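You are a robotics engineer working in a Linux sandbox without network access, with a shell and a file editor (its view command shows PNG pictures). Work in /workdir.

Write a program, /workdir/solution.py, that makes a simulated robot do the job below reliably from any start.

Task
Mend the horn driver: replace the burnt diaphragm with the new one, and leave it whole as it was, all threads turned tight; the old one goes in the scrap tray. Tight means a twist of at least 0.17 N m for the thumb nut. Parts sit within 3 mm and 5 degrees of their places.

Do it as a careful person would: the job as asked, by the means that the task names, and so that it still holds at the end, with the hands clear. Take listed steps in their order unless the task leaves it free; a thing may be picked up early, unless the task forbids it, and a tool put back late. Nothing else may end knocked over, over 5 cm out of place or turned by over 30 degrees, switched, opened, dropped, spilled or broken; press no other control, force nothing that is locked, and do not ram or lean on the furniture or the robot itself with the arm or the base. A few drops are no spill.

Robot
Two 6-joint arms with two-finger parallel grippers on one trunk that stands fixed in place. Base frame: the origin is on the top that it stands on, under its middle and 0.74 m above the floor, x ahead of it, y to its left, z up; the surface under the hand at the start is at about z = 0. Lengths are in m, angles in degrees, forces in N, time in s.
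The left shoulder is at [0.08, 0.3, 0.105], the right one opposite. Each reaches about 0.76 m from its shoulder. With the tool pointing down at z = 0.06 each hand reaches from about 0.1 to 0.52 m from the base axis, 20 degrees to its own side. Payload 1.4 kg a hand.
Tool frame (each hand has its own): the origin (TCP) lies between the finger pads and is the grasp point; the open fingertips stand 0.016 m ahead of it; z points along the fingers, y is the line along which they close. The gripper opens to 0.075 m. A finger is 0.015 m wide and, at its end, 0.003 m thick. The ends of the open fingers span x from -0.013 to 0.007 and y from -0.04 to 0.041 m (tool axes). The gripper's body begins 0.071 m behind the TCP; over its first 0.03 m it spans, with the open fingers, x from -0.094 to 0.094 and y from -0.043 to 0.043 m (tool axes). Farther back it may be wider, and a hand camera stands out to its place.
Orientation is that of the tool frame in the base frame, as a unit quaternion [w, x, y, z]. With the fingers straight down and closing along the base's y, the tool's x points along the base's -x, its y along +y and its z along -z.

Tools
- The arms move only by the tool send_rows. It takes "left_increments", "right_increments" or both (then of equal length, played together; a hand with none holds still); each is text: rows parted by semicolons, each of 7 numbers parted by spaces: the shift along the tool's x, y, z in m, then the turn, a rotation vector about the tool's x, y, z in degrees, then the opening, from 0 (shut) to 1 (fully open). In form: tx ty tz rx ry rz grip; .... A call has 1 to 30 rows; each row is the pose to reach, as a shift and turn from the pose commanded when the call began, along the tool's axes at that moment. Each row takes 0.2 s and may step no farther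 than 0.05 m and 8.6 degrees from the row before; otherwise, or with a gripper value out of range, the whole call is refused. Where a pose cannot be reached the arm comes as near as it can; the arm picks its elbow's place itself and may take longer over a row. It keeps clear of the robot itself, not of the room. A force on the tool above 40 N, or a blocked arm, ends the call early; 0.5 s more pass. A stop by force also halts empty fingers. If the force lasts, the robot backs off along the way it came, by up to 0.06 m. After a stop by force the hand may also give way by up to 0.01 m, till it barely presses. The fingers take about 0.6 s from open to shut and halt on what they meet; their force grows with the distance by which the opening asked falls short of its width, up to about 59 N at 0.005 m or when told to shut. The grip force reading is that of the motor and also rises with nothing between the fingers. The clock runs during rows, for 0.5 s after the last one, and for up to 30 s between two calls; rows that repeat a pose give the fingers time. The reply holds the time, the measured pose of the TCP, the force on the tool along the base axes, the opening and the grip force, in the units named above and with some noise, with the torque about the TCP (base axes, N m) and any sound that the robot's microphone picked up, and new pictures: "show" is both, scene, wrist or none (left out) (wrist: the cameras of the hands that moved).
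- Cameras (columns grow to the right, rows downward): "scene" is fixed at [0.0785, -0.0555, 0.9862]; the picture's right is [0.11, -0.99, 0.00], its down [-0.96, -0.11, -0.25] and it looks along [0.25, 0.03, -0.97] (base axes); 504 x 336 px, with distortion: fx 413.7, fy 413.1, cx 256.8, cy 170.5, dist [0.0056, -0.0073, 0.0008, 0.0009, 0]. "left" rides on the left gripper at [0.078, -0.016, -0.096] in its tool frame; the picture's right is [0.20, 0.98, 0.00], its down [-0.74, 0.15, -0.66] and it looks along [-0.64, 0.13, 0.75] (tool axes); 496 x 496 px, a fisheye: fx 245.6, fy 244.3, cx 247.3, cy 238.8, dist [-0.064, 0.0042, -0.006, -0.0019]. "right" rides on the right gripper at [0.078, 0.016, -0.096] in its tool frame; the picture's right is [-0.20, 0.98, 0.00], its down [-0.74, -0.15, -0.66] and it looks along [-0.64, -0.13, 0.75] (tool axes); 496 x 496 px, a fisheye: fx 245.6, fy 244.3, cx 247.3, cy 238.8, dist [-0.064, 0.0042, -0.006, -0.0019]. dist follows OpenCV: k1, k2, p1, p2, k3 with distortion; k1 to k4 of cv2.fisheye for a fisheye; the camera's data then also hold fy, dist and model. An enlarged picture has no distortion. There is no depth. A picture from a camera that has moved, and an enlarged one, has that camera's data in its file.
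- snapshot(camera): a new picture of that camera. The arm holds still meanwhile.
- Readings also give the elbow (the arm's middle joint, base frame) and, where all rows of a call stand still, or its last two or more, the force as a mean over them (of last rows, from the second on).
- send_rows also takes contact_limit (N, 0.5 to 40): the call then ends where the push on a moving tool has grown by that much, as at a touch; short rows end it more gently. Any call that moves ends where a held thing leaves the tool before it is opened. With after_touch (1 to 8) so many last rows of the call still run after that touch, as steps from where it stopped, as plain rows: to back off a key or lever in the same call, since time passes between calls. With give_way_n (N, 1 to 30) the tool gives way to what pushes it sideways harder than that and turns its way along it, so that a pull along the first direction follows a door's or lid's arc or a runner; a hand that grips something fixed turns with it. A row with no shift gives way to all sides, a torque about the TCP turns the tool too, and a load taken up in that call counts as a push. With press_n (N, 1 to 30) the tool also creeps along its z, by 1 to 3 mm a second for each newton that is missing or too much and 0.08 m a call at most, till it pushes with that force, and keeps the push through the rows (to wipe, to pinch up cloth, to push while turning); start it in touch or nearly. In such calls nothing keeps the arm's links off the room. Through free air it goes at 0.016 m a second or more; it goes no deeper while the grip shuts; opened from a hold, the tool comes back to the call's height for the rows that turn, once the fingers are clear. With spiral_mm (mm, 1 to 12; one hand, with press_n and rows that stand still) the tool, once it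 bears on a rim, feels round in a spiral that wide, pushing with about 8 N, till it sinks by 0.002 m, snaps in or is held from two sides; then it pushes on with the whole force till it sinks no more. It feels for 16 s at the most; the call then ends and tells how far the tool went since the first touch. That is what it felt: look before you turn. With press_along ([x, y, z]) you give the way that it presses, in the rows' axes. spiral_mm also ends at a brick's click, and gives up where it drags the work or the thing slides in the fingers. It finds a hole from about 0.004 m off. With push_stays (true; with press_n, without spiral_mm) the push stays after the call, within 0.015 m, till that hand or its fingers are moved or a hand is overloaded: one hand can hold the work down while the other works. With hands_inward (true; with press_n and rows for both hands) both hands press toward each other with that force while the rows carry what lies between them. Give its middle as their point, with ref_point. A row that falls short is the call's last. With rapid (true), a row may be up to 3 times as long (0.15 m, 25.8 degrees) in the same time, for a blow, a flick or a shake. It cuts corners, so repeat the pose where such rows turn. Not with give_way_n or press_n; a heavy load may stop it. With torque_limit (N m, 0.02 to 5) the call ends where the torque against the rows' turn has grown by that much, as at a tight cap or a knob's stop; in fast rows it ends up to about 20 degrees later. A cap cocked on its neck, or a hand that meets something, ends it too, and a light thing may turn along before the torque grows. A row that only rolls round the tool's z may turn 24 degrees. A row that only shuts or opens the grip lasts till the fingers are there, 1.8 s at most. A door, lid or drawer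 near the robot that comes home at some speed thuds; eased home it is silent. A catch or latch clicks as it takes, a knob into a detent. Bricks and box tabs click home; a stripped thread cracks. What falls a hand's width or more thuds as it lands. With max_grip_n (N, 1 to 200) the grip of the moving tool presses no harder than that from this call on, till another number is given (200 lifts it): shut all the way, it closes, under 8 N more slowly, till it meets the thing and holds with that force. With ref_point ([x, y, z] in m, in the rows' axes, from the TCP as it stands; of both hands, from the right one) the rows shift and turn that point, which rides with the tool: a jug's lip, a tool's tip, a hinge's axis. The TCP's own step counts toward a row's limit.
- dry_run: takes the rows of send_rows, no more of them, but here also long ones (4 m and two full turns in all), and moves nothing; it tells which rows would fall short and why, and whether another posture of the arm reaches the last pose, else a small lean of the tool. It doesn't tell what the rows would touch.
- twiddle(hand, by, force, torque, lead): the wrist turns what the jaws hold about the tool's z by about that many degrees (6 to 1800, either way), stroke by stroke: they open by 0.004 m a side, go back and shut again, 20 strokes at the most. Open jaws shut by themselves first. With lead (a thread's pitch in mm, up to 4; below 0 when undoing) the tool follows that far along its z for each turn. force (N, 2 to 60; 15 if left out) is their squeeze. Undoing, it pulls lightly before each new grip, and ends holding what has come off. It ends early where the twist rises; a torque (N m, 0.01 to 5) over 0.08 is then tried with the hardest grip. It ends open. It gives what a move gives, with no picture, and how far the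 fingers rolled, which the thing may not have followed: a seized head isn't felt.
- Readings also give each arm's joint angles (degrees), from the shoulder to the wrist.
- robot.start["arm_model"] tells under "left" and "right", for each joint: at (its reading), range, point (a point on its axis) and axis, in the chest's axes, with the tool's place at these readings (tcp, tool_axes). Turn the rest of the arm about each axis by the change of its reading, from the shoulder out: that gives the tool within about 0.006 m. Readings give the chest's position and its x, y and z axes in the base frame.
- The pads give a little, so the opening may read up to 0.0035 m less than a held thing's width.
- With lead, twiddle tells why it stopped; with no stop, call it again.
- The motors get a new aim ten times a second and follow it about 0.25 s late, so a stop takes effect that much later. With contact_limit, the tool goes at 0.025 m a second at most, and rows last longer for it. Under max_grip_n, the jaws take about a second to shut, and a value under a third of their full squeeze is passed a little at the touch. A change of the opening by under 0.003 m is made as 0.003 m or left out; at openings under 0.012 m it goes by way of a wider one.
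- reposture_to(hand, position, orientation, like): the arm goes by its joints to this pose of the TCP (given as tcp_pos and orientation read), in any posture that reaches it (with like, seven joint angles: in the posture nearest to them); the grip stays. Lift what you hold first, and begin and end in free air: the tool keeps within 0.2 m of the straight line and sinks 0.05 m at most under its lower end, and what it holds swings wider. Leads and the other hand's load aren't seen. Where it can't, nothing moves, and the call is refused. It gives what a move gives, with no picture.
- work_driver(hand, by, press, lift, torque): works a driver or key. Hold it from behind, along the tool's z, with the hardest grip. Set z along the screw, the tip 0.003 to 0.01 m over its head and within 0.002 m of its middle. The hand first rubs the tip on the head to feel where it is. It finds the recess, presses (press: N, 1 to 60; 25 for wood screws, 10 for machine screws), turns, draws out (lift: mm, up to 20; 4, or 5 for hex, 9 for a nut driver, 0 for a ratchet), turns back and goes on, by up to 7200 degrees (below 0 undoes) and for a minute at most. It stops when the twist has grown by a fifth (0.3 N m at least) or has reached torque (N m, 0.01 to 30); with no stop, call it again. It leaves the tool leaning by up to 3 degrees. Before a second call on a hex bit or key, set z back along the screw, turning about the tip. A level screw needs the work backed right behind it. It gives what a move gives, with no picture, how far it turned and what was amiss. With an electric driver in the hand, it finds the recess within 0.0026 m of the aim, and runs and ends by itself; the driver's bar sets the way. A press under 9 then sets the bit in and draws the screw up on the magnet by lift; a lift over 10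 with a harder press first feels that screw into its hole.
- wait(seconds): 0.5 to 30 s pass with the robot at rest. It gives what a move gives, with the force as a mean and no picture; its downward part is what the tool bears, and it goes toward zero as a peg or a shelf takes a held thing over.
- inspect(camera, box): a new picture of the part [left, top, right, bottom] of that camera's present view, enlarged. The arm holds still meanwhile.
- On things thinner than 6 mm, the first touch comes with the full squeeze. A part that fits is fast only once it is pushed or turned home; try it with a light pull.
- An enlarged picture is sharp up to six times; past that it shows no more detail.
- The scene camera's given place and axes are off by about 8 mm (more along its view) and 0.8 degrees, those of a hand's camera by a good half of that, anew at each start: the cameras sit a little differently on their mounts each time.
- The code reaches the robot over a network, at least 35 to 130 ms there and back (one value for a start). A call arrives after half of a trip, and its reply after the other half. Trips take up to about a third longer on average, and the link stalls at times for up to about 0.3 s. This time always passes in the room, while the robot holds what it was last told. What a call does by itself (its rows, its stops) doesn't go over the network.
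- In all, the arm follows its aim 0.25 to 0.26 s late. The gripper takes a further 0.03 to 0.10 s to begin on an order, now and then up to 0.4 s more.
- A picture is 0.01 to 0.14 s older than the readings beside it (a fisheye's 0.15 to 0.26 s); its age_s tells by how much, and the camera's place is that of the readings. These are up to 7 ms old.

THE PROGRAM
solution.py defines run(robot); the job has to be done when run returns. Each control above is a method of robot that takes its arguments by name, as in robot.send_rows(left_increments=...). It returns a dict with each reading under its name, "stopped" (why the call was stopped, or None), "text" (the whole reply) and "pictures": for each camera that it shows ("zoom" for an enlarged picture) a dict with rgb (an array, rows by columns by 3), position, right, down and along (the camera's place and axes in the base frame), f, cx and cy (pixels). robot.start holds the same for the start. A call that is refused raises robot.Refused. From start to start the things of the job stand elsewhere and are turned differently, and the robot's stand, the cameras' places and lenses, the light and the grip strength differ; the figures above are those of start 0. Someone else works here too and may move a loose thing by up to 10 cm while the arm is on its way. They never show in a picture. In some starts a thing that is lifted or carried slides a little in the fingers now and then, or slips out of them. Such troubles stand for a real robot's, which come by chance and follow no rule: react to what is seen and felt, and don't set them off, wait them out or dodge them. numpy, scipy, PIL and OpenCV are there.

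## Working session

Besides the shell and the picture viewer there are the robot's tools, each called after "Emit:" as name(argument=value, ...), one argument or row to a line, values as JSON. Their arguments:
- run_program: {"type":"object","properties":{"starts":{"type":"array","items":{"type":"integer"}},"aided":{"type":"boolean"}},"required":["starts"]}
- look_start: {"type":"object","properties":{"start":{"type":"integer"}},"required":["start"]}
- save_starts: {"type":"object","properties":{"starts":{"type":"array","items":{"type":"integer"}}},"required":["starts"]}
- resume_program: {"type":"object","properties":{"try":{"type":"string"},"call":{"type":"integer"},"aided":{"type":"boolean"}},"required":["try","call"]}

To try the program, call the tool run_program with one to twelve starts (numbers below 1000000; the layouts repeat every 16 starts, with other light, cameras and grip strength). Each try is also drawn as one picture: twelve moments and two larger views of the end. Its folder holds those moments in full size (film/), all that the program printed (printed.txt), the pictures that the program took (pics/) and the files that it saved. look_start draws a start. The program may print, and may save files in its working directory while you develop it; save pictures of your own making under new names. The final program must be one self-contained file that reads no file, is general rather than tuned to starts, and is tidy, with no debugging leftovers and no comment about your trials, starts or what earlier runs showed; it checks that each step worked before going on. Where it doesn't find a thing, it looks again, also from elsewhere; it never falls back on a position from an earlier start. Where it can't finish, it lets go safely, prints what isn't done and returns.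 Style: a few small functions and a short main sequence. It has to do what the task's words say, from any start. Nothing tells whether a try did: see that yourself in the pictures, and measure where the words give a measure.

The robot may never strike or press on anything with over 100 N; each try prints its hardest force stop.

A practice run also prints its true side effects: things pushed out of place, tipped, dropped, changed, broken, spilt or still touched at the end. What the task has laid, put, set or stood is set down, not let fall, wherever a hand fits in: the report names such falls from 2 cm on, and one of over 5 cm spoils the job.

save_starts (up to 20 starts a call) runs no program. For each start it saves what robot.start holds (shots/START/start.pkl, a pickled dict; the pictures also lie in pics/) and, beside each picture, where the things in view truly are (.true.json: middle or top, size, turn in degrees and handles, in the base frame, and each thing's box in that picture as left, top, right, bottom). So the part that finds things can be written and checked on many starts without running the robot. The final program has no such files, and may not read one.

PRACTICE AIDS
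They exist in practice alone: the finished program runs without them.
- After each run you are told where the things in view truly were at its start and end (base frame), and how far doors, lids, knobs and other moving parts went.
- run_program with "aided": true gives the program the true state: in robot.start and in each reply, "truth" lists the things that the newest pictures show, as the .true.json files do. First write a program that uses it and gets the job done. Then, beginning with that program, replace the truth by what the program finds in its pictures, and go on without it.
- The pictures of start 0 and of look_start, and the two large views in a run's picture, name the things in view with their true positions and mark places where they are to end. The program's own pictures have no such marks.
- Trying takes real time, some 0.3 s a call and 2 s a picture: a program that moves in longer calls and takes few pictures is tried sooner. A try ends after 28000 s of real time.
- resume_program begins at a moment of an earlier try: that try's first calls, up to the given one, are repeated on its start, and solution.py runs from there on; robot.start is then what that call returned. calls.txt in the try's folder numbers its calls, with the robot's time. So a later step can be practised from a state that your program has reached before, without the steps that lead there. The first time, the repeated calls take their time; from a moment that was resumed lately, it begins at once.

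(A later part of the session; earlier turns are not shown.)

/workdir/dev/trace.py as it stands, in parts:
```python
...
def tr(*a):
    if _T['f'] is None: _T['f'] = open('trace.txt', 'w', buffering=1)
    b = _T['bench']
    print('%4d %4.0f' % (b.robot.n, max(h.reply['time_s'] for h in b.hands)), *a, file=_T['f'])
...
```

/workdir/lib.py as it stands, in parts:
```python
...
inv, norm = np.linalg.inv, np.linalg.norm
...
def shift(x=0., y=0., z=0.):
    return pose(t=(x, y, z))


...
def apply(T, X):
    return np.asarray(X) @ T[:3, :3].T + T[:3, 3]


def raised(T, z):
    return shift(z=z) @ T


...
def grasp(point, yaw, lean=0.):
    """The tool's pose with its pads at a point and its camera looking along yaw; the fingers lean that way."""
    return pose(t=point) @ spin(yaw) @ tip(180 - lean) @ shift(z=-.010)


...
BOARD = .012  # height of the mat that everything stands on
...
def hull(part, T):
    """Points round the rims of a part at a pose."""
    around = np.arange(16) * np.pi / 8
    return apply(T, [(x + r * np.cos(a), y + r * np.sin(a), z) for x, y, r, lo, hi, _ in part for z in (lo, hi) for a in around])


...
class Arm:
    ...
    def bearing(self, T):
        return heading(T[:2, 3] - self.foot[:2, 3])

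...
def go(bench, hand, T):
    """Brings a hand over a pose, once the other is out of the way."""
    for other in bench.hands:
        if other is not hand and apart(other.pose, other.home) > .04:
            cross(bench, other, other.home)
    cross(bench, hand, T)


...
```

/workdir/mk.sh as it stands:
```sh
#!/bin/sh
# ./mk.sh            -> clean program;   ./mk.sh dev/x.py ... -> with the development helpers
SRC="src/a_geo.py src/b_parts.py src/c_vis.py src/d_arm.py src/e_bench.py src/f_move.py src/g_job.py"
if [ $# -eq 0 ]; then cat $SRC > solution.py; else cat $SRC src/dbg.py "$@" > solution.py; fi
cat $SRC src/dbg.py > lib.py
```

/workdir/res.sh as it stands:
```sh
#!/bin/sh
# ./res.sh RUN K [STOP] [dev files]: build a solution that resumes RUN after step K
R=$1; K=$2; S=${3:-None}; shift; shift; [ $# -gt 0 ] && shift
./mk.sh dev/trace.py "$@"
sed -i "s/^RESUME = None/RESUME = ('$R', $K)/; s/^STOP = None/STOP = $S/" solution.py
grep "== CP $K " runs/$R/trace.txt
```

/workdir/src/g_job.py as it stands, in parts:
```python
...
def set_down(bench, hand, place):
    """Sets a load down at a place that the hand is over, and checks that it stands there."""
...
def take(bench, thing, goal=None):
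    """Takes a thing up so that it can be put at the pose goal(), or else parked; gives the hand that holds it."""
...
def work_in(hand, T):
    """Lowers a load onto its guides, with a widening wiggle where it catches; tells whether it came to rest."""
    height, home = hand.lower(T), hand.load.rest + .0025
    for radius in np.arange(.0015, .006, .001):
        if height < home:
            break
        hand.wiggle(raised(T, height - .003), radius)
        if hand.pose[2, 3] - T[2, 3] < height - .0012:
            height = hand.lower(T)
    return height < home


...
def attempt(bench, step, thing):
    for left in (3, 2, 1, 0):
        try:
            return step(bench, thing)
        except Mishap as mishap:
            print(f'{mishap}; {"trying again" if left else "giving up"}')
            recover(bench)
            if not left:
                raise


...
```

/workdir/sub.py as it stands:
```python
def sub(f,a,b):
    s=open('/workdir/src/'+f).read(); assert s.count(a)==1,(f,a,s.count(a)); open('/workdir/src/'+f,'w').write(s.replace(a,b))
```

```bash
cd /workdir; cut -c1-150 runs/027_start0/trace.txt | grep -v -E "  grip|  held" | head -90
```

```text
 764 1055 == STEP 11 screw_on thumb nut 3
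 764 1055  plan thumb nut 3 r turn 25 lean 0 [245.8 -148.4 12.3] t0.0 y1.4
 770 1066   fit thumb nut 3 on the bench f1 0.00 None
 771 1066   fit thumb nut 3 on the bench f4 0.01 None
 771 1066  MISHAP the thumb nut 3 is not where it was
 777 1075  RECOVERED l [269.5 317.4 183.1] F[ 0.9 -0.6  0.4] Tz-0.01 w59.4  r [243.1 -151.7 51.8] F[0.5 0.4 0.3] Tz-0.03 w54.4 
 783 1080   fit thumb nut 3 lost f6 0.92 d[-1.0 1.0 -1.2] [325.0 -131.0 10.8] t0.5 y-6.1
 783 1080   note thumb nut 3 on the bench [325.0 -131.0 10.8] t0.0 y-6.1
 783 1080  plan thumb nut 3 r turn 0 lean 0 [325.0 -131.0 10.8] t0.0 y-6.1
 788 1088   fit thumb nut 3 on the bench f10 0.79 d[-2.6 2.8 0.4] [322.4 -128.2 11.2] t0.8 y-5.8
 788 1088   note thumb nut 3 on the bench [322.4 -128.2 11.2] t0.0 y-5.8
 795 1094   fit thumb nut 3 in the hand f11 0.88 d[0.3 0.2 0.9] [322.1 -127.9 28.3] t1.2 y-9.1
 799 1099   sight r f12 0.55 [-0.8 1.3 0.6] [-0.37  0.28  0.29]
 800 1099   fit thumb nut 3 in the hand f13 0.85 d[-0.1 -0.1 0.1] [262.6 -59.3 113.3] t0.7 y7.8
 804 1103   sight r f14 0.56 [0.5 -1.5 -0.4] [-0.12  0.06  0.12]
 805 1103   fit thumb nut 3 in the hand f15 0.78 d[-0.0 -0.0 0.0] [262.0 -62.3 92.2] t0.1 y8.1
 811 1109   lower 12.0 from [0.1 0.4 16.2] to [-0.9 -0.9 12.0] r [260.4 -62.7 107.4] F[1.8 1.2 5.1] Tz-0.02 w23.3 
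 812 1112   wiggle 1.5 [-1.5 -0.3 3.3]
 813 1115   wiggle 2.5 [-1.5 -0.7 3.3]
 814 1118   wiggle 3.5 [-0.5 -2.8 3.5]
 815 1121   wiggle 4.5 [-0.3 -2.9 3.6]
 816 1124   wiggle 5.5 [0.0 1.0 3.1]
 819 1127   sight r f16 0.56 [0.2 0.1 -0.0] [ 0.05  0.06 -0.05]
 820 1127   fit thumb nut 3 in the hand f17 0.78 d[0.0 0.1 0.1] [262.6 -61.6 94.4] t0.1 y7.5
 827 1133   lower 12.5 from [0.6 0.4 16.5] to [1.3 1.7 12.5] r [262.6 -60.1 107.8] F[1.5 1.5 4.5] Tz-0.01 w23.3 
 828 1137   wiggle 1.5 [1.1 2.2 3.0]
 829 1140   wiggle 2.5 [0.9 1.7 3.2]
 830 1143   wiggle 3.5 [0.6 2.1 3.3]
 831 1146   wiggle 4.5 [1.0 1.2 -0.0]
 834 1149   lower 6.4 from [1.0 1.2 9.5] to [1.4 0.4 6.4] r [262.7 -61.4 101.7] F[3.  1.1 5.1] Tz0.00 w22.5 
 836 1159   stroke -90 3.7 [1.4 -0.9 4.7] r [262.5 -60.7 99.9] F[2.6 3.4 2.5] Tz0.02 w22.5 
 838 1169   stroke -90 3.2 [1.5 -0.9 4.2] r [262.5 -60.6 99.5] F[-0.9  1.6  0. ] Tz0.07 w22.5 
 840 1179   stroke -90 2.7 [2.1 -1.6 2.8] r [263.1 -61.4 98.1] F[1.2 2.1 0.5] Tz0.03 w22.5 
 842 1189   stroke -90 2.2 [2.1 -1.0 2.7] r [263.1 -60.7 98.0] F[0.  2.2 0. ] Tz0.07 w22.5 
 844 1199   stroke -90 1.7 [2.8 -2.0 0.9] r [263.8 -61.7 96.2] F[2.  2.  0.9] Tz0.02 w22.3 
 846 1209   stroke -90 1.2 [2.0 -1.4 1.0] r [263.0 -61.1 96.2] F[2.5 1.9 2.3] Tz0.08 w22.5 
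 848 1219   stroke -90 0.7 [2.4 -2.1 1.0] r [263.4 -61.8 96.3] F[-0.4  1.4  0.8] Tz0.03 w22.5 
 850 1230   stroke -90 0.2 [1.8 -1.3 -0.1] r [262.9 -61.1 95.2] F[1.3 2.3 0.9] Tz0.07 w22.5 
 852 1240   stroke -90 -0.3 [1.9 -1.6 -0.7] r [262.9 -61.2 94.5] F[ 2.5  2.  -0.1] Tz0.02 w22.5 
 854 1250   stroke -90 -0.8 [1.8 -1.5 -0.4] r [262.8 -61.1 94.9] F[2.5 1.9 1.7] Tz0.06 w22.5 
 856 1260   stroke -90 -1.3 [1.5 -1.4 -1.0] r [262.6 -61.2 94.2] F[4.5 3.4 2.1] Tz0.05 w22.5 
 858 1271   stroke -90 -1.8 [2.9 -2.5 -2.3] r [263.9 -62.1 93.0] F[1.9 2.1 1.3] Tz0.10 w22.3 
 860 1276   STOP r [262.4 -59.6 95.2] F[1.2 1.1 1.7] Tz-0.10 w22.5 stopped in row 4 (right hand): the torque grew by the amount asked; the commanded p
 860 1276   stroke -90 -2.0 [-0.5 2.5 -0.1] r [262.4 -59.6 95.2] F[1.2 1.1 1.7] Tz-0.10 w22.5 stopped in row 4 (right hand): the torque grew by the am
 866 1281   drag 0.06   wind True 81 -> 63 r [262.7 -59.7 95.1] F[-0.2 -0.1  0.2] Tz0.43 w22.5 
 871 1285   sight r f18 0.55 [-0.3 -0.1 -0.5] [ 0.55 -0.98 -0.24]
 872 1285   fit thumb nut 3 on the driver f19 0.94 d[-0.2 0.0 0.2] [262.0 -60.9 76.2] t0.2 y5.7
 872 1285   note thumb nut 3 on the driver [262.2 -60.9 76.2] t0.0 y3.7
 872 1285 == CP 11 call 872
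```

```bash
cd /workdir; python3 - <<'E'
from sub import sub
sub('g_job.py',"np.arange(.0015, .006, .001)","np.arange(.002, .0075, .001)")
sub('g_job.py',"raised(T, height - .003), radius","raised(T, height - .0025), radius")
sub('g_job.py',"for left in (3, 2, 1, 0):","for left in range(5, -1, -1):")
E
cat > dev/x_lay.py <<'E'

_screw, _choose, _laid = screw_on, choose_grip, set()
def screw_on(bench, nut):
    global choose_grip
    if nut.name not in _laid:
        hand = bench.hands[nut is bench.nuts[2]]
        choose_grip = lambda b, t, g: (hand, inv(t.pose) @ grasp(apply(t.pose, [0, 0, .012]), hand.arm.bearing(t.pose), 34))
        take(bench, nut)
        choose_grip = _choose
        _laid.add(nut.name)
        xy = (.24, .15) if nut is bench.nuts[1] else (.20, -.14)
        tool = grasp([*xy, .03], hand.arm.bearing(shift(*xy)) + (85 if nut is bench.nuts[1] else -85), -36)
        place = tool @ hand.held
        place = raised(place, BOARD - hull(nut.part, place)[:, 2].min())
        go(bench, hand, place @ inv(hand.held))
        set_down(bench, hand, place)
        tr('LAID')
    _screw(bench, nut)
E
./res.sh 023_start0 9 None dev/x_lay.py
```

```text
 583  818 == CP 9 call 583
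```

Emit:
resume_program(
  try="023_start0",
  call=581,
)

```text
start 0: the program ran to its end; ended at 1003 s after 130 calls; force stops 0; side effects: none; picture: runs/028_start0/film.png
truly, at the start (base frame, m): horn driver magnet middle [0.3, 0.004, 0.05], turned -85.0 degrees; new diaphragm middle [0.147, 0.128, 0.023], turned 25.0 degrees; back cover middle [0.309, 0.005, 0.078], turned -85.0 degrees; thumb nut middle [0.358, 0.009, 0.086], turned -85.0 degrees; thumb nut middle [0.267, 0.052, 0.086], turned -85.0 degrees; thumb nut middle [0.276, -0.048, 0.086], turned -85.0 degrees; scrap top [0.33, -0.245, 0.016], turned -90.0 degrees; orange band t-shirt middle [0.394, 0.395, 0.039], its own corners (two of the hem, then the upper outer ends) [[0.396, 0.325, 0.001], [0.362, 0.404, 0.002], [0.491, 0.406, 0.001], [0.324, 0.337, 0.001]], the middle of its top edge [0.452, 0.468, 0.009], 17% lying open; scrap tray middle [0.33, -0.245, 0.025], turned -90.0 degrees; yellow patch lead middle [0.391, -0.395, 0.003]; yellow patch plug middle [0.257, -0.381, 0.007], turned -101.0 degrees; green patch lead middle [0.391, -0.46, 0.003]; yellow patch plug middle [0.257, -0.409, 0.007], turned -167.0 degrees; green patch plug middle [0.257, -0.446, 0.007], turned -127.0 degrees; green patch plug middle [0.257, -0.474, 0.007], turned -100.0 degrees; horn driver leaflet middle [0.599, -0.14, 0.133], turned -101.0 degrees
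truly, at the end (base frame, m): horn driver magnet middle [0.3, 0.004, 0.05], turned -85.0 degrees; back cover middle [0.309, 0.004, 0.078], turned -85.0 degrees; thumb nut middle [0.358, 0.009, 0.086], turned -121.0 degrees; thumb nut middle [0.264, 0.158, 0.024], turned 134.0 degrees; thumb nut middle [0.261, -0.136, 0.022], turned -57.0 degrees; burnt diaphragm middle [0.329, -0.246, 0.027], turned -127.0 degrees; scrap top [0.33, -0.245, 0.016], turned -90.0 degrees; scrap tray middle [0.33, -0.245, 0.025], turned -90.0 degrees; yellow patch plug middle [0.257, -0.381, 0.007], turned -101.0 degrees; orange band t-shirt middle [0.394, 0.395, 0.039], its own corners (two of the hem, then the upper outer ends) [[0.396, 0.325, 0.001], [0.362, 0.404, 0.002], [0.491, 0.406, 0.001], [0.324, 0.337, 0.001]], the middle of its top edge [0.451, 0.468, 0.009], 17% lying open; yellow patch plug middle [0.257, -0.409, 0.007], turned -167.0 degrees; yellow patch lead middle [0.391, -0.395, 0.003]; green patch plug middle [0.257, -0.446, 0.007], turned -127.0 degrees; green patch plug middle [0.257, -0.474, 0.007], turned -100.0 degrees; green patch lead middle [0.391, -0.46, 0.003]; red patch lead middle [0.05, 0.445, 0.003]
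the thumb nut 2 is not where it was; trying again
the thumb nut 2 is not where it was; trying again
the thumb nut 2 is not where it was; trying again
the thumb nut 2 is not where it was; trying again
the thumb nut 2 is not where it was; trying again
the thumb nut 2 is not where it was; giving up
Not done: tighten the thumb nut 2; tighten the thumb nut 3
```

```bash
cd /workdir; cut -c1-150 runs/028_start0/trace.txt | grep -v -E "  grip|  held|  stroke|  note|  sight" | head -90
```

```text
 583  818 == STEP 10 screw_on thumb nut 2
 589  831   fit thumb nut 2 on the bench f1 0.64 d[3.0 -0.3 1.4] [221.5 103.7 14.1] t0.5 y51.1
 597  838   fit thumb nut 2 in the hand f2 0.81 d[-0.9 -0.3 1.0] [218.8 103.8 32.4] t1.0 y52.2
 600  846  set_down [232.4 142.1 21.2] t70.1 y140.4
 603  849   fit thumb nut 2 in the hand f3 0.91 d[-0.0 -0.1 -0.2] [234.0 140.5 53.2] t69.8 y140.9
 608  854   lower -1.3 from [-0.2 0.3 9.1] to [-0.3 -1.2 -1.3] l [243.8 153.1 30.8] F[0.1 1.4 4. ] Tz-0.04 w23.3 
 613  858   fit thumb nut 2 on the bench f4 0.08 None
 614  858   fit thumb nut 2 on the bench f8 0.34 None
 614  858  MISHAP the thumb nut 2 is not where it was
 620  867  RECOVERED l [246.8 151.9 55.3] F[-0.3  0.3 -0.7] Tz-0.02 w48.3  r [278.3 -301.6 160.3] F[ 0.4 -0.4  0.6] Tz0.01 w48.3 
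 626  875   fit thumb nut 2 lost f11 0.89 d[-9.4 -6.4 13.0] [248.6 137.6 25.0] t89.6 y131.1
 626  875  plan thumb nut 2 l turn 83 lean 54 [248.6 137.6 25.0] t89.6 y131.1
 631  885   fit thumb nut 2 on the bench f13 0.38 None
 632  885   fit thumb nut 2 on the bench f14 0.26 None
 632  885  MISHAP the thumb nut 2 is not where it was
 638  893  RECOVERED l [261.1 149.9 56.8] F[-0.7  0.5  1.1] Tz0.00 w54.0  r [277.5 -300.6 160.7] F[1.1 0.7 0.1] Tz0.00 w60.3 
 644  901   fit thumb nut 2 lost f20 0.83 d[-8.7 -7.6 7.9] [249.3 140.4 19.9] t90.4 y133.4
 644  901  plan thumb nut 2 l turn 82 lean 54 [249.3 140.4 19.9] t90.4 y133.4
 649  911   fit thumb nut 2 on the bench f22 0.40 None
 650  911   fit thumb nut 2 on the bench f24 0.31 None
 650  911  MISHAP the thumb nut 2 is not where it was
 656  919  RECOVERED l [263.4 151.3 51.3] F[0.2 0.3 0.3] Tz0.01 w54.0  r [277.2 -300.4 161.4] F[0.5 0.5 1.2] Tz-0.02 w72.2 
 662  927   fit thumb nut 2 lost f29 0.82 d[-9.0 -7.8 8.2] [249.0 140.2 20.2] t90.5 y133.5
 662  927  plan thumb nut 2 l turn 82 lean 54 [249.0 140.2 20.2] t90.5 y133.5
 667  937   fit thumb nut 2 on the bench f31 0.36 None
 668  937   fit thumb nut 2 on the bench f33 0.29 None
 668  937  MISHAP the thumb nut 2 is not where it was
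 674  945  RECOVERED l [262.5 150.4 54.0] F[ 0.3 -0.3  0.5] Tz0.00 w54.0  r [276.9 -299.8 161.2] F[0.2 0.  0.3] Tz0.00 w75.0 
 680  953   fit thumb nut 2 lost f38 0.85 d[-8.8 -7.5 7.7] [249.2 140.5 19.7] t90.4 y133.4
 680  953  plan thumb nut 2 l turn 82 lean 54 [249.2 140.5 19.7] t90.4 y133.4
 685  963   fit thumb nut 2 on the bench f40 0.41 None
 686  963   fit thumb nut 2 on the bench f42 0.31 None
 686  963  MISHAP the thumb nut 2 is not where it was
 692  971  RECOVERED l [261.5 151.5 52.4] F[-0.4  0.1  0.4] Tz-0.01 w54.0  r [276.8 -299.5 161.3] F[0.5 0.5 0.3] Tz-0.01 w75.0 
 698  979   fit thumb nut 2 lost f47 0.83 d[-8.8 -7.3 8.0] [249.2 140.7 20.0] t90.5 y133.7
 698  979  plan thumb nut 2 l turn 82 lean 55 [249.2 140.7 20.0] t90.5 y133.7
 703  989   fit thumb nut 2 on the bench f49 0.37 None
 704  989   fit thumb nut 2 on the bench f51 0.29 None
 704  989  MISHAP the thumb nut 2 is not where it was
 710  997  RECOVERED l [264.3 151.4 53.0] F[0.4 0.3 0.3] Tz0.03 w54.0  r [276.5 -299.7 161.6] F[1.7 0.7 1. ] Tz0.00 w75.0 
```

```bash
cd /workdir && wc -l src/*.py && cat src/a_geo.py src/b_parts.py
```

```text
   93 src/a_geo.py
   57 src/b_parts.py
  194 src/c_vis.py
  211 src/d_arm.py
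   61 src/dbg.py
  191 src/e_bench.py
  149 src/f_move.py
  350 src/g_job.py
 1306 total
"""Mends the horn driver: nuts and cover off, burnt diaphragm to the tray, new one in, cover and nuts on.

The arms' readings are too coarse for the studs, so each hand finds its true pose by fitting a model
of the driver to the edges in its own camera's picture. Lengths are in m and angles in degrees.
"""
import cv2
import numpy as np
from scipy.optimize import least_squares
from scipy.spatial import ConvexHull
from scipy.spatial.transform import Rotation

inv, norm = np.linalg.inv, np.linalg.norm
UP = np.array([0., 0., 1.])


class Mishap(Exception):
    """A step did not work; it may when it is tried again."""


def best(options):
    return max(options, key=lambda option: option[0])


# ---------------------------------------------------------------- poses

def pose(R=np.eye(3), t=(0, 0, 0)):
    T = np.eye(4)
    T[:3, :3], T[:3, 3] = R, t
    return T


def shift(x=0., y=0., z=0.):
    return pose(t=(x, y, z))


def rot(v):
    return cv2.Rodrigues(np.asarray(v, float))[0]


def spin(degrees):
    return pose(rot([0, 0, np.radians(degrees)]))


def tip(degrees, toward=0.):
    """A tilt that leans the z axis toward a heading."""
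    return spin(toward) @ pose(rot([0, np.radians(degrees), 0])) @ spin(-toward)


def twist(x):
    return pose(rot(x[3:]), x[:3])


def untwist(T):
    return np.r_[T[:3, 3], Rotation.from_matrix(T[:3, :3]).as_rotvec()]


def apply(T, X):
    return np.asarray(X) @ T[:3, :3].T + T[:3, 3]


def raised(T, z):
    return shift(z=z) @ T


def heading(v):
    return np.degrees(np.arctan2(v[1], v[0]))


def wrap(angle, period=360):
    return (angle + period / 2) % period - period / 2


def tilt(T):
    return np.degrees(np.arccos(np.clip(T[2, 2], -1, 1)))


def apart(A, B):
    return norm(A[:2, 3] - B[:2, 3])


def upright(T, z):
    return shift(*T[:2, 3], z) @ spin(heading(T[:, 0]))


def grasp(point, yaw, lean=0.):
    """The tool's pose with its pads at a point and its camera looking along yaw; the fingers lean that way."""
    return pose(t=point) @ spin(yaw) @ tip(180 - lean) @ shift(z=-.010)


def grid(*axes):
    """All points of a lattice; each axis is given as (half the count, step)."""
    lines = [np.arange(-n, n + 1) * step for n, step in axes]
    return np.stack(np.meshgrid(*lines, indexing='ij'), -1).reshape(-1, len(axes))


# ---------------------------------------------------------------- shapes
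# A part is a list of upright cylinders (x, y, radius, bottom, top, edges) in its own frame, whose
# origin is the middle of its foot. Edges: t top rim, b bottom rim, s sides, 12 twelve-sided.

BOARD = .012  # height of the mat that everything stands on
PLATE, EAR, STUD_TIP = .046, .064, .076  # heights on the driver
THREAD = .0062  # how far a nut rises till it is off its thread
PITCH = .001
STUDS = [.058 * np.array([np.cos(a), np.sin(a)]) for a in np.radians([0, 120, 240])]
MAGNET = ([(0, 0, .072, .011, .0355, 'tbs'), (0, 0, .070, .037, .045, 'tbs'), (0, 0, .069, .045, PLATE, 't'),
           (0, 0, .019, PLATE, .051, 'tbs'), (0, 0, .017, .051, .053, 't')]
          + [(x, y, .003, PLATE, .0745, 'bs') for x, y in STUDS] + [(x, y, .002, .0745, STUD_TIP, 't') for x, y in STUDS])
COVER = ([(0, 0, .050, 0, .016, 'tbs'), (0, 0, .048, .016, .018, 't'), (0, 0, .026, .018, .038, 'tbs'), (0, 0, .024, .038, .040, 't')]
         + [(x, y, .0105, 0, .018, 'tbs') for x, y in STUDS] + [(x, y, .00375, .017, .018, 't') for x, y in STUDS])
NUT = [(0, 0, .01255, .007, .020, 'tbs12'), (0, 0, .008, 0, .007, 'bs'), (0, 0, .0033, 0, .020, 'tb')]
ROUND_NUT = [(0, 0, .0122, .007, .020, 'tbs')] + NUT[1:]
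DIAPHRAGM = [(0, 0, .029, 0, .012, 'tbs'), (0, 0, .0205, .011, .012, 't'), (0, 0, .011, .012, .021, '')]
TRAY_SIZE, TRAY_FLOOR = (.120, .100), .004
TRAY = [(x, y, .002, 0, .025, '') for x, y in grid((15, .0039), (12, .004)) if abs(x) > .058 or abs(y) > .047]
FAR_SIDE = .44  # the hands stay short of a wall that leans away from here, like the leaflet behind the mat
CAMERA_POST = [(0, 0, .052, 0, .040, ''), (0, 0, .038, .040, .055, ''), (0, 0, .028, .055, .082, ''), (-.025, 0, .022, .082, .13, '')]
# The outline of a finger (x, outward, z in the tool frame), from its back over the tip to its front.
FINGER = np.array([[8.3, 16.5, -40], [7.2, 6.5, -13.5], [5.8, 2.5, 15.9], [4.4, .2, 16.3], [-6.6, 0, 15.8],
                   [-31.3, .5, -15]]) / 1000
FINGER_ROOT = np.array([[12, 0, -70], [12, 30, -70], [-75, 0, -70], [-75, 30, -70]]) / 1000
# Points through the gripper's body and its camera.
BODY = np.array([(x, y, z - .101) for x, y, z in grid((5, .02), (3, .02), (1, .03)) if x < .03 or abs(y) < .05])


def moved(part, x=0., y=0., z=0.):
    return [(a + x, b + y, r, lo + z, hi + z, edges) for a, b, r, lo, hi, edges in part]


def hull(part, T):
    """Points round the rims of a part at a pose."""
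    around = np.arange(16) * np.pi / 8
    return apply(T, [(x + r * np.cos(a), y + r * np.sin(a), z) for x, y, r, lo, hi, _ in part for z in (lo, hi) for a in around])


def distance(points, part, T):
    """How near the points come to a part at a pose."""
    S, local = np.array([solid[:5] for solid in part]), apply(inv(T), points)[:, None]
    return np.maximum(norm(local[..., :2] - S[:, :2], axis=2) - S[:, 2], local[..., 2] - S[:, 4]).min()


def fingers(width):
    """The corners of the two fingers, in the tool frame."""
    corners = np.vstack([FINGER, [-.007, .003, .016], FINGER_ROOT]) + [0, width / 2, 0]
    return [corners, corners * [1, -1, 1]]


def gripper(width):
    """Points all over the gripper, in the tool frame."""
    edges = [np.linspace(f[a], f[b], 8) for f in fingers(width) for a, b in ((2, 1), (1, 8), (4, 9), (6, 10), (4, 5))]
    return np.vstack(edges + [BODY])
```

```bash
cd /workdir && cat src/c_vis.py src/d_arm.py
```

```text
# ---------------------------------------------------------------- seeing

CELL = .004
PLAN = grid((50, CELL), (90, CELL)).reshape(101, 181, 2) + [.25, -.02]  # the bench that the hands work over
RED, YELLOW, DARK = 'red', 'yellow', 'dark'


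def outline(part, eye, step):
    """Points and tangents along the edges of a part, as they lie for an eye."""
    points, tangents = [], []
    for x, y, r, lo, hi, edges in part:
        n = 12 * max(1, round(2 * np.pi * r / step / 12))
        a = (np.arange(n) + .5) * 2 * np.pi / n
        face = (a // (np.pi / 6) + .5) * np.pi / 6 if '12' in edges else a
        out = r * (np.cos(np.pi / 12) / np.cos(a - face) if '12' in edges else 1)
        for z, rim in ((hi, 't'), (lo, 'b')):
            if rim in edges:
                points.append(np.c_[x + out * np.cos(a), y + out * np.sin(a), np.full(n, z)])
                tangents.append(np.c_[-np.sin(face), np.cos(face), np.zeros(n)])
        away = np.hypot(eye[0] - x, eye[1] - y)
        if 's' in edges and away > 1.1 * r:
            m = max(2, int((hi - lo) / step))
            for sign in (1, -1):
                a = np.arctan2(eye[1] - y, eye[0] - x) + sign * np.arccos(r / away)
                a = np.round(a / (np.pi / 6)) * np.pi / 6 if '12' in edges else a
                points.append([(x + r * np.cos(a), y + r * np.sin(a), z) for z in np.linspace(lo, hi, 2 * m + 1)[1::2]])
                tangents.append(np.tile(UP, (m, 1)))
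    return np.vstack(points), np.vstack(tangents)


def behind_part(points, eye, part, grow):
    """Which of the points the part, grown by a margin, hides from the eye."""
    S = np.array([(x, y, r * (.966 if '12' in edges else 1), lo, hi) for x, y, r, lo, hi, edges in part])
    d = (eye - points)[:, None] + 1e-9
    o = points[:, None, :2] - S[:, :2]
    a, b = (d[..., :2] ** 2).sum(-1), (o * d[..., :2]).sum(-1)
    disc = b * b - a * ((o * o).sum(-1) - (S[:, 2] + grow) ** 2)
    root = np.sqrt(np.maximum(disc, 0))
    za, zb = ((z - points[:, 2:]) / d[..., 2] for z in (S[:, 3] - grow, S[:, 4] + grow))
    enter = np.maximum(np.maximum((-b - root) / a, np.minimum(za, zb)), 0)
    leave = np.minimum(np.minimum((-b + root) / a, np.maximum(za, zb)), 1)
    return ((disc > 0) & (leave > enter)).any(1)


def behind_fingers(points, eye, width):
    """Which of the points (tool frame) the gripper hides from the eye."""
    hidden = np.zeros(len(points), bool)
    for corners in fingers(width) + [grid((1, .07), (1, .07), (1, .03)) + [-.05, 0, -.095]]:
        planes = ConvexHull(corners).equations
        rate = (eye - points) @ planes[:, :3].T + 1e-12
        at = (.0007 - points @ planes[:, :3].T - planes[:, 3]) / rate
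        hidden |= np.where(rate < 0, at, 0).max(1).clip(0) < np.where(rate > 0, at, 1).min(1).clip(None, 1)
    return hidden


def project(lens, points):
    """Pixels of points that are given in the camera's frame."""
    x, y, z = np.moveaxis(points, -1, 0)
    if lens.get('model') == 'fisheye':
        r = np.hypot(x, y) + 1e-9
        angle = np.arctan2(r, z)
        scale = angle * np.polyval([*lens['dist'][::-1], 1], angle ** 2) / r
    else:
        scale = 1 / np.maximum(z, 1e-3)
    return np.stack([lens['cx'] + lens['f'] * x * scale, lens['cy'] + lens.get('fy', lens['f']) * y * scale], -1)


def camera_pose(picture):
    axes = np.array([picture['right'], picture['down'], picture['along']]).T
    return pose(Rotation.from_matrix(axes).as_matrix(), picture['position'])


class View:
    """A picture, with the camera's pose and what stands in the way, to which parts can be fitted."""

    def __init__(self, picture, camera, tool, width):
        self.picture, self.camera, self.tool, self.width = picture, camera, tool, width
        self.image = cv2.GaussianBlur(np.sqrt(picture['rgb'].astype(np.float32) + 4) * 16, (0, 0), .8)
        self.screens = []

    def pixels(self, T, points):
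        return project(self.picture, apply(inv(self.camera) @ T, points))

    def sample(self, image, uv):
        uv = uv.astype(np.float32)
        return cv2.remap(image, uv[..., 0], uv[..., 1], cv2.INTER_LINEAR, borderMode=cv2.BORDER_REPLICATE)

    def clear(self, points):
        """Which of the points (base frame) are in plain view."""
        uv = self.pixels(np.eye(4), points)
        ok = ((uv > 3) & (uv < np.array(self.image.shape[1::-1]) - 4)).all(1)
        rays = apply(inv(self.camera), points)
        ok &= rays[:, 2] > .5 * norm(rays, axis=1)
        both = np.vstack([points, self.camera[:3, 3]])
        local = apply(inv(self.tool), both)
        ok &= ~behind_fingers(local[:-1], local[-1], self.width)
        for part, T in self.screens:
            local = apply(inv(T), both)
            ok &= ~behind_part(local[:-1], local[-1], part, .0008)
        return ok

    def edges(self, part, T, step=.002):
        """The visible edge points of a part at a pose, with their tangents."""
        eye = (inv(T) @ self.camera)[:3, 3]
        points, tangents = outline(part, eye, step)
        ok = ~behind_part(points, eye, part, -.0003) & self.clear(apply(T, points))
        return points[ok], tangents[ok]

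    def normals(self, T, points, tangents):
        uv = self.pixels(T, points)
        along = self.pixels(T, points + 1e-4 * tangents) - uv
        return uv, along[:, ::-1] * [1, -1] / (norm(along, axis=1)[:, None] + 1e-12)

    def nearest_edges(self, uv, normal, reach):
        """For each point, how far along its normal the likeliest edge lies, and how clear that is."""
        steps = np.arange(-reach - 1, reach + 2)
        line = uv[:, None] + steps[:, None] * normal[:, None]
        across = (normal[:, ::-1] * [1, -1])[:, None]
        colour = sum(self.sample(self.image, line + k * across) for k in (-1.5, 0, 1.5)) / 3
        slope = norm(colour[:, 2:] - colour[:, :-2], axis=2)
        steps, middle = steps[2:-2], slope[:, 1:-1]
        peak = (middle >= slope[:, 2:]) & (middle > slope[:, :-2])
        best = (peak * np.sqrt(middle) * np.exp(-2 * (steps / reach) ** 2)).argmax(1)
        row = np.arange(len(best))
        a, b, c = (slope[row, best + k] for k in range(3))
        weight = np.clip((b - 4) / 16, 0, 1) * peak[row, best]
        return (weight > 0) * (steps[best] + .5 * (a - c) / np.minimum(a - 2 * b + c, -1e-6)), weight

    def refine(self, edges_at, T, slack, reaches=(12, 9, 6, 4, 3, 3)):
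        """Moves a pose till its edges lie on those of the picture; also gives the share that do."""
        first, stiffness = T, np.diag(4 / np.asarray(slack, float) ** 2)
        for reach in reaches:
            points, tangents = edges_at(T)
            if len(points) < 12:
                return first, 0.
            uv, normal = self.normals(T, points, tangents)
            off, clarity = self.nearest_edges(uv, normal, reach)
            J = np.stack([((self.pixels(T @ twist(e), points) - uv) * normal).sum(1) for e in np.eye(6) * 1e-5], 1) / 1e-5
            x, gone = np.zeros(6), untwist(inv(first) @ T)
            for scale in (.6, .4, .25, .2):
                weight = clarity / (1 + ((off - J @ x) / (scale * reach)) ** 2) ** 2
                x = np.linalg.solve(J.T @ (J * weight[:, None]) + stiffness, J.T @ (weight * off) - stiffness @ gone)
            T = T @ twist(x)
        return T, float(np.mean(clarity * (np.abs(off - J @ x) < 1)))

    def search(self, edges_at, poses, shifts, blur=2.):
        """Of all the poses, each with all the shifts, the one whose edges run most like the picture's."""
        smooth = cv2.GaussianBlur(self.image, (0, 0), blur)
        gx, gy = cv2.Sobel(smooth, -1, 1, 0) / 8, cv2.Sobel(smooth, -1, 0, 1) / 8
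        xx, yy, xy = (gx * gx).sum(2), (gy * gy).sum(2), (gx * gy).sum(2)
        field = np.dstack([xx - yy, 2 * xy]) / (xx + yy + 4)[..., None]
        best = (-1., poses[0])
        for T in poses:
            points, tangents = edges_at(T)
            if len(points) >= 12:
                nx, ny = self.normals(T, points, tangents)[1].T
                found = self.sample(field, self.pixels(np.eye(4), apply(T, points) + shifts[:, None]))
                score = (found * np.c_[nx * nx - ny * ny, 2 * nx * ny]).sum(2).mean(1)
                if score.max() > best[0]:
                    best = (score.max(), pose(t=shifts[score.argmax()]) @ T)
        return best[1]

    def fit(self, part, poses, shifts, slack, step=.002):
        T = self.search(lambda T: self.edges(part, T, 2 * step), poses, shifts)
        return self.refine(lambda T: self.edges(part, T, step), T, slack)

    def plan(self, z):
        """The tints of the bench, as seen from above and at a height, and where it is in plain view."""
        points = np.dstack([PLAN, np.full(PLAN.shape[:2], z)])
        r, g, b = np.moveaxis(self.sample(self.image, self.pixels(np.eye(4), points)) ** 2, -1, 0)
        light = r + g + b
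        seen = self.clear(points.reshape(-1, 3)).reshape(light.shape) & (norm(PLAN - self.camera[:2, 3], axis=2) < .33)
        return {RED: (r + b - 2 * g) / light, YELLOW: (g - b) / light, DARK: -np.log(light) / 4}, seen

    def blobs(self, tint, radius, z):
        """The places that stand out most by a tint over about that radius, the best first."""
        tints, seen = self.plan(z)
        (inside, cover), (around, weight) = ([cv2.GaussianBlur(np.float32(a), (0, 0), k * radius / CELL) for a in (tints[tint] * seen, seen)]
                                             for k in (.6, 1.5))
        score = (inside / (cover + 1e-3) - around / (weight + 1e-3)) * np.minimum(1, 2 * cover)
        peaks = (score == cv2.dilate(score, np.ones((7, 7)))) & (score > .015)
        return PLAN[peaks][np.argsort(-score[peaks])]


def finger_edges(width):
    points, tangents = [], []
    for side in (1, -1):
        corners = (FINGER + [0, width / 2, 0]) * [1, side, 1]
        for a, b, n in zip(corners, corners[1:], (10, 20, 2, 10, 14)):
            points.append(np.linspace(a, b, n + 2)[1:-1])
            tangents.append(np.tile(b - a, (n, 1)))
    return np.vstack(points), np.vstack(tangents)


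# ---------------------------------------------------------------- arms

STICK = np.array([.15, .5, .35, .22, .3, .3])  # degrees by which each joint trails its aim
PLAY = np.array([.17, 0, 0, 0, .1, 0])  # degrees by which a link trails its motor, where no weight bears on it
WIDEST = .075


class Arm:
    """The kinematics of one arm, from the robot's own model of it."""

    def __init__(self, start, side):
        model, used = start['arm_model'][side], [0, 1, 3, 4, 5, 6]
        chest = np.array(start['chest position'])
        self.at = np.array(model['at'])[used]
        self.low, self.high = np.array(model['range'])[used].T
        self.points = np.array(model['point'])[used] + chest
        self.axes = np.array(model['axis'])[used]
        self.axes /= norm(self.axes, axis=1)[:, None]
        self.tool = pose(Rotation.from_matrix(np.array(model['tool_axes']).T).as_matrix(), model['tcp'] + chest)
        self.foot = shift(*self.points[0, :2])

    def forward(self, joints):
        """The tool's pose and the Jacobian."""
        T, points, axes = np.eye(4), [], []
        for axis, point, angle in zip(self.axes, self.points, np.radians(joints - self.at)):
            points.append(apply(T, point))
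            axes.append(T[:3, :3] @ axis)
            R = rot(axis * angle)
            T = T @ pose(R, point - R @ point)
        T = T @ self.tool
        return T, np.vstack([np.cross(axes, T[:3, 3] - points).T, np.transpose(axes)])

    def bearing(self, T):
        return heading(T[:2, 3] - self.foot[:2, 3])

    def inverse(self, T):
        """Joint angles for a pose, heedless of their ranges, and whether they give it."""
        bearing = self.bearing(T)
        roll = wrap(heading(-T[:3, 0]) - bearing)
        joints = np.array([bearing * np.sign(self.axes[0, 2]), 25, 80, 75, 90, roll * np.sign(self.axes[5, 2])])
        for _ in range(16):
            now, J = self.forward(joints)
            error = np.r_[T[:3, 3] - now[:3, 3], cv2.Rodrigues(T[:3, :3] @ now[:3, :3].T)[0].ravel()]
            if np.abs(error).max() < 2e-5:
                return joints, True
            step = np.degrees(np.linalg.solve(J.T @ J + 1e-6 * np.eye(6), J.T @ error))
            joints = joints + step * min(1, 20 / np.abs(step).max())
        return joints, False


class Hand:
    """One arm with its gripper and camera. Poses are true ones, not the readings, unless so named."""

    def __init__(self, robot, side):
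        self.robot, self.side, self.arm, self.reply = robot, side, Arm(robot.start, side), robot.start
        self.lens = robot.start['pictures'][side]
        self.mount, self.mount_share = inv(self.read_pose) @ camera_pose(self.lens), .6
        self.offsets, self.patch, self.sightings = np.zeros(6), np.eye(4), []
        self.lag, self.give = np.zeros(6), np.zeros(6)
        self.aim, self.opening, self.moving = self.joints, min(WIDEST, self.width), False
        self.home = grasp(apply(self.arm.foot, [.22, 0, .15]), 0, 4)
        self.load, self.held = None, np.eye(4)

    def reading(self, name):
        return np.array(self.reply[f'{self.side}_{name}'])

    @property
    def width(self):
        return float(self.reading('grip_width'))

    @property
    def read_pose(self):
        return pose(Rotation.from_quat(np.roll(self.reading('orientation'), -1)).as_matrix(), self.reading('tcp_pos'))

    @property
    def joints(self):
        return self.arm.inverse(self.read_pose)[0] - self.give

    @property
    def pose(self):
        return self.pose_at(self.joints)

    @property
    def goal(self):
        """The pose that the tool would have if nothing held it."""
        return self.pose_at(self.aim)

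    def pose_at(self, joints):
        return self.patch @ self.arm.forward(joints + self.offsets)[0]

    def joints_for(self, T):
        return self.arm.inverse(inv(self.patch) @ T)[0] - self.offsets

    def margin(self, T):
        """How many degrees the joints have to spare at a pose."""
        joints, ok = self.arm.inverse(inv(self.patch) @ T)
        joints = joints - self.offsets
        return min(*(joints - self.arm.low), *(self.arm.high - joints)) if ok else -99.

    def learn(self, camera):
        """Takes in where the camera truly is, and refits the arm's errors."""
        joints = self.joints
        self.sightings = [s for s in self.sightings if np.abs(s[0] - joints).max() > 4][-11:] + [(joints, camera)]

        def misfit(x):
            errors = [untwist(self.mount @ inv(C) @ pose(t=x[6:]) @ self.arm.forward(q + x[:6])[0]) for q, C in self.sightings]
            return np.r_[(np.array(errors) / ([.0015] * 3 + [.004] * 3)).ravel(), x[:6] / 2, x[6:] / [.03, .03, .005]]

        self.offsets = least_squares(misfit, np.r_[self.offsets, 0, 0, 0], x_scale=[1] * 6 + [.005] * 3, max_nfev=4).x[:6]
        self.patch = camera @ inv(self.mount) @ inv(self.arm.forward(joints + self.offsets)[0])

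    def look(self, points=None, pad=12):
        """A picture of the hand's camera: whole, or enlarged round some points."""
        if self.moving:
            self.reply, self.moving = self.robot.wait(seconds=.5), False
        tool = self.pose
        if points is None:
            picture = self.robot.snapshot(camera=self.side)['pictures'][self.side]
        else:
            uv = project(self.lens, apply(inv(tool @ self.mount), points))
            size = min(np.ptp(uv, axis=0).max() + 2 * pad, 330)
            corner = np.clip((uv.min(0) + uv.max(0) - size) / 2, 20, 475 - size)
            picture = self.robot.inspect(camera=self.side, box=[int(v) for v in (*corner, *(corner + size))])['pictures']['zoom']
        return View(picture, tool @ self.mount, tool, self.width)

    def calibrate(self):
        """Finds how the camera sits on its mount from where it sees the open fingers; keeps the clearest find."""
        edges = finger_edges(self.width)
        view = self.look(apply(self.pose, edges[0]), pad=20)
        shifts = grid((9, .001), (9, .001), (5, .003)) @ view.camera[:3, :3].T
        T = view.search(lambda T: edges, [view.tool], shifts)
        T, share = view.refine(lambda T: edges, T, [.02] * 3 + [.001] * 3)
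        if share > self.mount_share:
            self.mount, self.mount_share = inv(T) @ view.camera, share

    def play(self, way, opening=None, free=True, **options):
        """Sends the arm along joint angles, aiming ahead by as much as each joint sticks; tells why it stopped early.

        Where a free tool ends off its aim, the next call makes that good; a held one is left to yield.
        """
        opening, aim, lag, give, rows = opening or self.opening, self.aim, self.lag, self.give, []
        origin = inv(self.arm.forward(aim + lag + give)[0])
        for joints in np.clip(way, self.arm.low + .9, self.arm.high - .9):
            lead = 4 * (joints - aim) * (np.abs(joints - aim) > .06)
            aim, lag, give = joints, np.clip(lag + lead, -STICK, STICK), np.clip(give + lead, -PLAY, PLAY)
            step = untwist(origin @ self.arm.forward(aim + lag + give)[0])
            rows.append(' '.join(f'{v:.5f}' for v in (*step[:3], *np.degrees(step[3:]), opening / WIDEST)))
        try:
            self.reply = self.robot.send_rows(**{self.side + '_increments': '; '.join(rows)}, **options)
        except self.robot.Refused as refusal:
            raise Mishap(f'a move was refused: {refusal}') from None
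        self.opening, self.aim, self.lag, self.give, self.moving = opening, aim, lag, give, True
        if self.reply['stopped']:
            self.aim, self.lag = self.joints, np.zeros(6)
        elif free:
            self.aim, self.lag = self.joints, np.clip(self.lag + self.aim - self.joints, -STICK, STICK)
        return self.reply['stopped']

    def follow(self, way, **options):
        for first in range(0, len(way), 30):
            if self.play(way[first:first + 30], **options):
                raise Mishap(f'the {self.side} hand was stopped: {self.reply["stopped"]}')

    def grip(self, opening, force=200):
        self.follow([self.aim], opening=opening, free=False, max_grip_n=force)

    def travel(self, T):
        """Goes to a pose by turning all joints evenly, which keeps them within their ranges, and without dipping."""
        end = np.clip(self.joints_for(T), self.arm.low + 1, self.arm.high - 1)
        poses = [self.pose_at(joints) for joints in np.linspace(self.aim, end, 11)]
        steps = 10 * np.array([untwist(inv(A) @ B) for A, B in zip(poses, poses[1:])])
        n = int(max(*np.abs(end - self.aim) / 5, *norm(steps[:, :3], axis=1) / .02, *norm(steps[:, 3:], axis=1) / .11)) + 1
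        poses = [self.pose_at(joints) for joints in np.linspace(self.aim, end, n + 1)]
        heights = np.linspace(poses[0][2, 3], poses[-1][2, 3], n + 1)
        self.follow([self.joints_for(raised(P, max(0, z - P[2, 3]))) for P, z in zip(poses, heights)][1:])

    def step(self, T, pace=.008, **options):
        """Goes to a pose in a straight line."""
        here = self.goal
        way = untwist(inv(here) @ T)
        n = int(max(norm(way[:3]) / pace, np.degrees(norm(way[3:])) / 5)) + 1
        self.follow([self.joints_for(here @ twist(way * (k + 1) / n)) for k in range(n)], **options)

    def error(self, T):
        """How far the tool is from a pose; height counts half, and a turn as it shows 0.04 m away."""
        here = self.pose
        return max(apart(here, T), abs(here[2, 3] - T[2, 3]) / 2, .04 * norm(untwist(inv(here) @ T)[3:]))

    def settle(self, T, tolerance=.0012):
        """Goes to a pose, and corrects the command till the tool has got there."""
        for _ in range(5):
            if self.error(T) < tolerance:
                return
            self.step(T)
        if self.error(T) > .004:
            raise Mishap(f'the {self.side} hand does not get where it should')

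    def lower(self, T):
        """Goes straight down toward a pose till something bears the tool; tells how far above the pose that is."""
        stalls, height = 0, self.pose[2, 3] - T[2, 3]
        while stalls < 2 and height > -.025:
            self.step(raised(T, height - .005 - .003 * stalls), pace=.003, free=False)
            before, height = height, self.pose[2, 3] - T[2, 3]
            stalls = stalls + 1 if before - height < .001 else 0
        return height

    def wiggle(self, T, radius):
        """Goes once round a pose on a level circle."""
        self.follow([self.joints_for(shift(*radius * np.array([np.cos(a), np.sin(a)])) @ T) for a in np.arange(13) * np.pi / 5], free=False)
```

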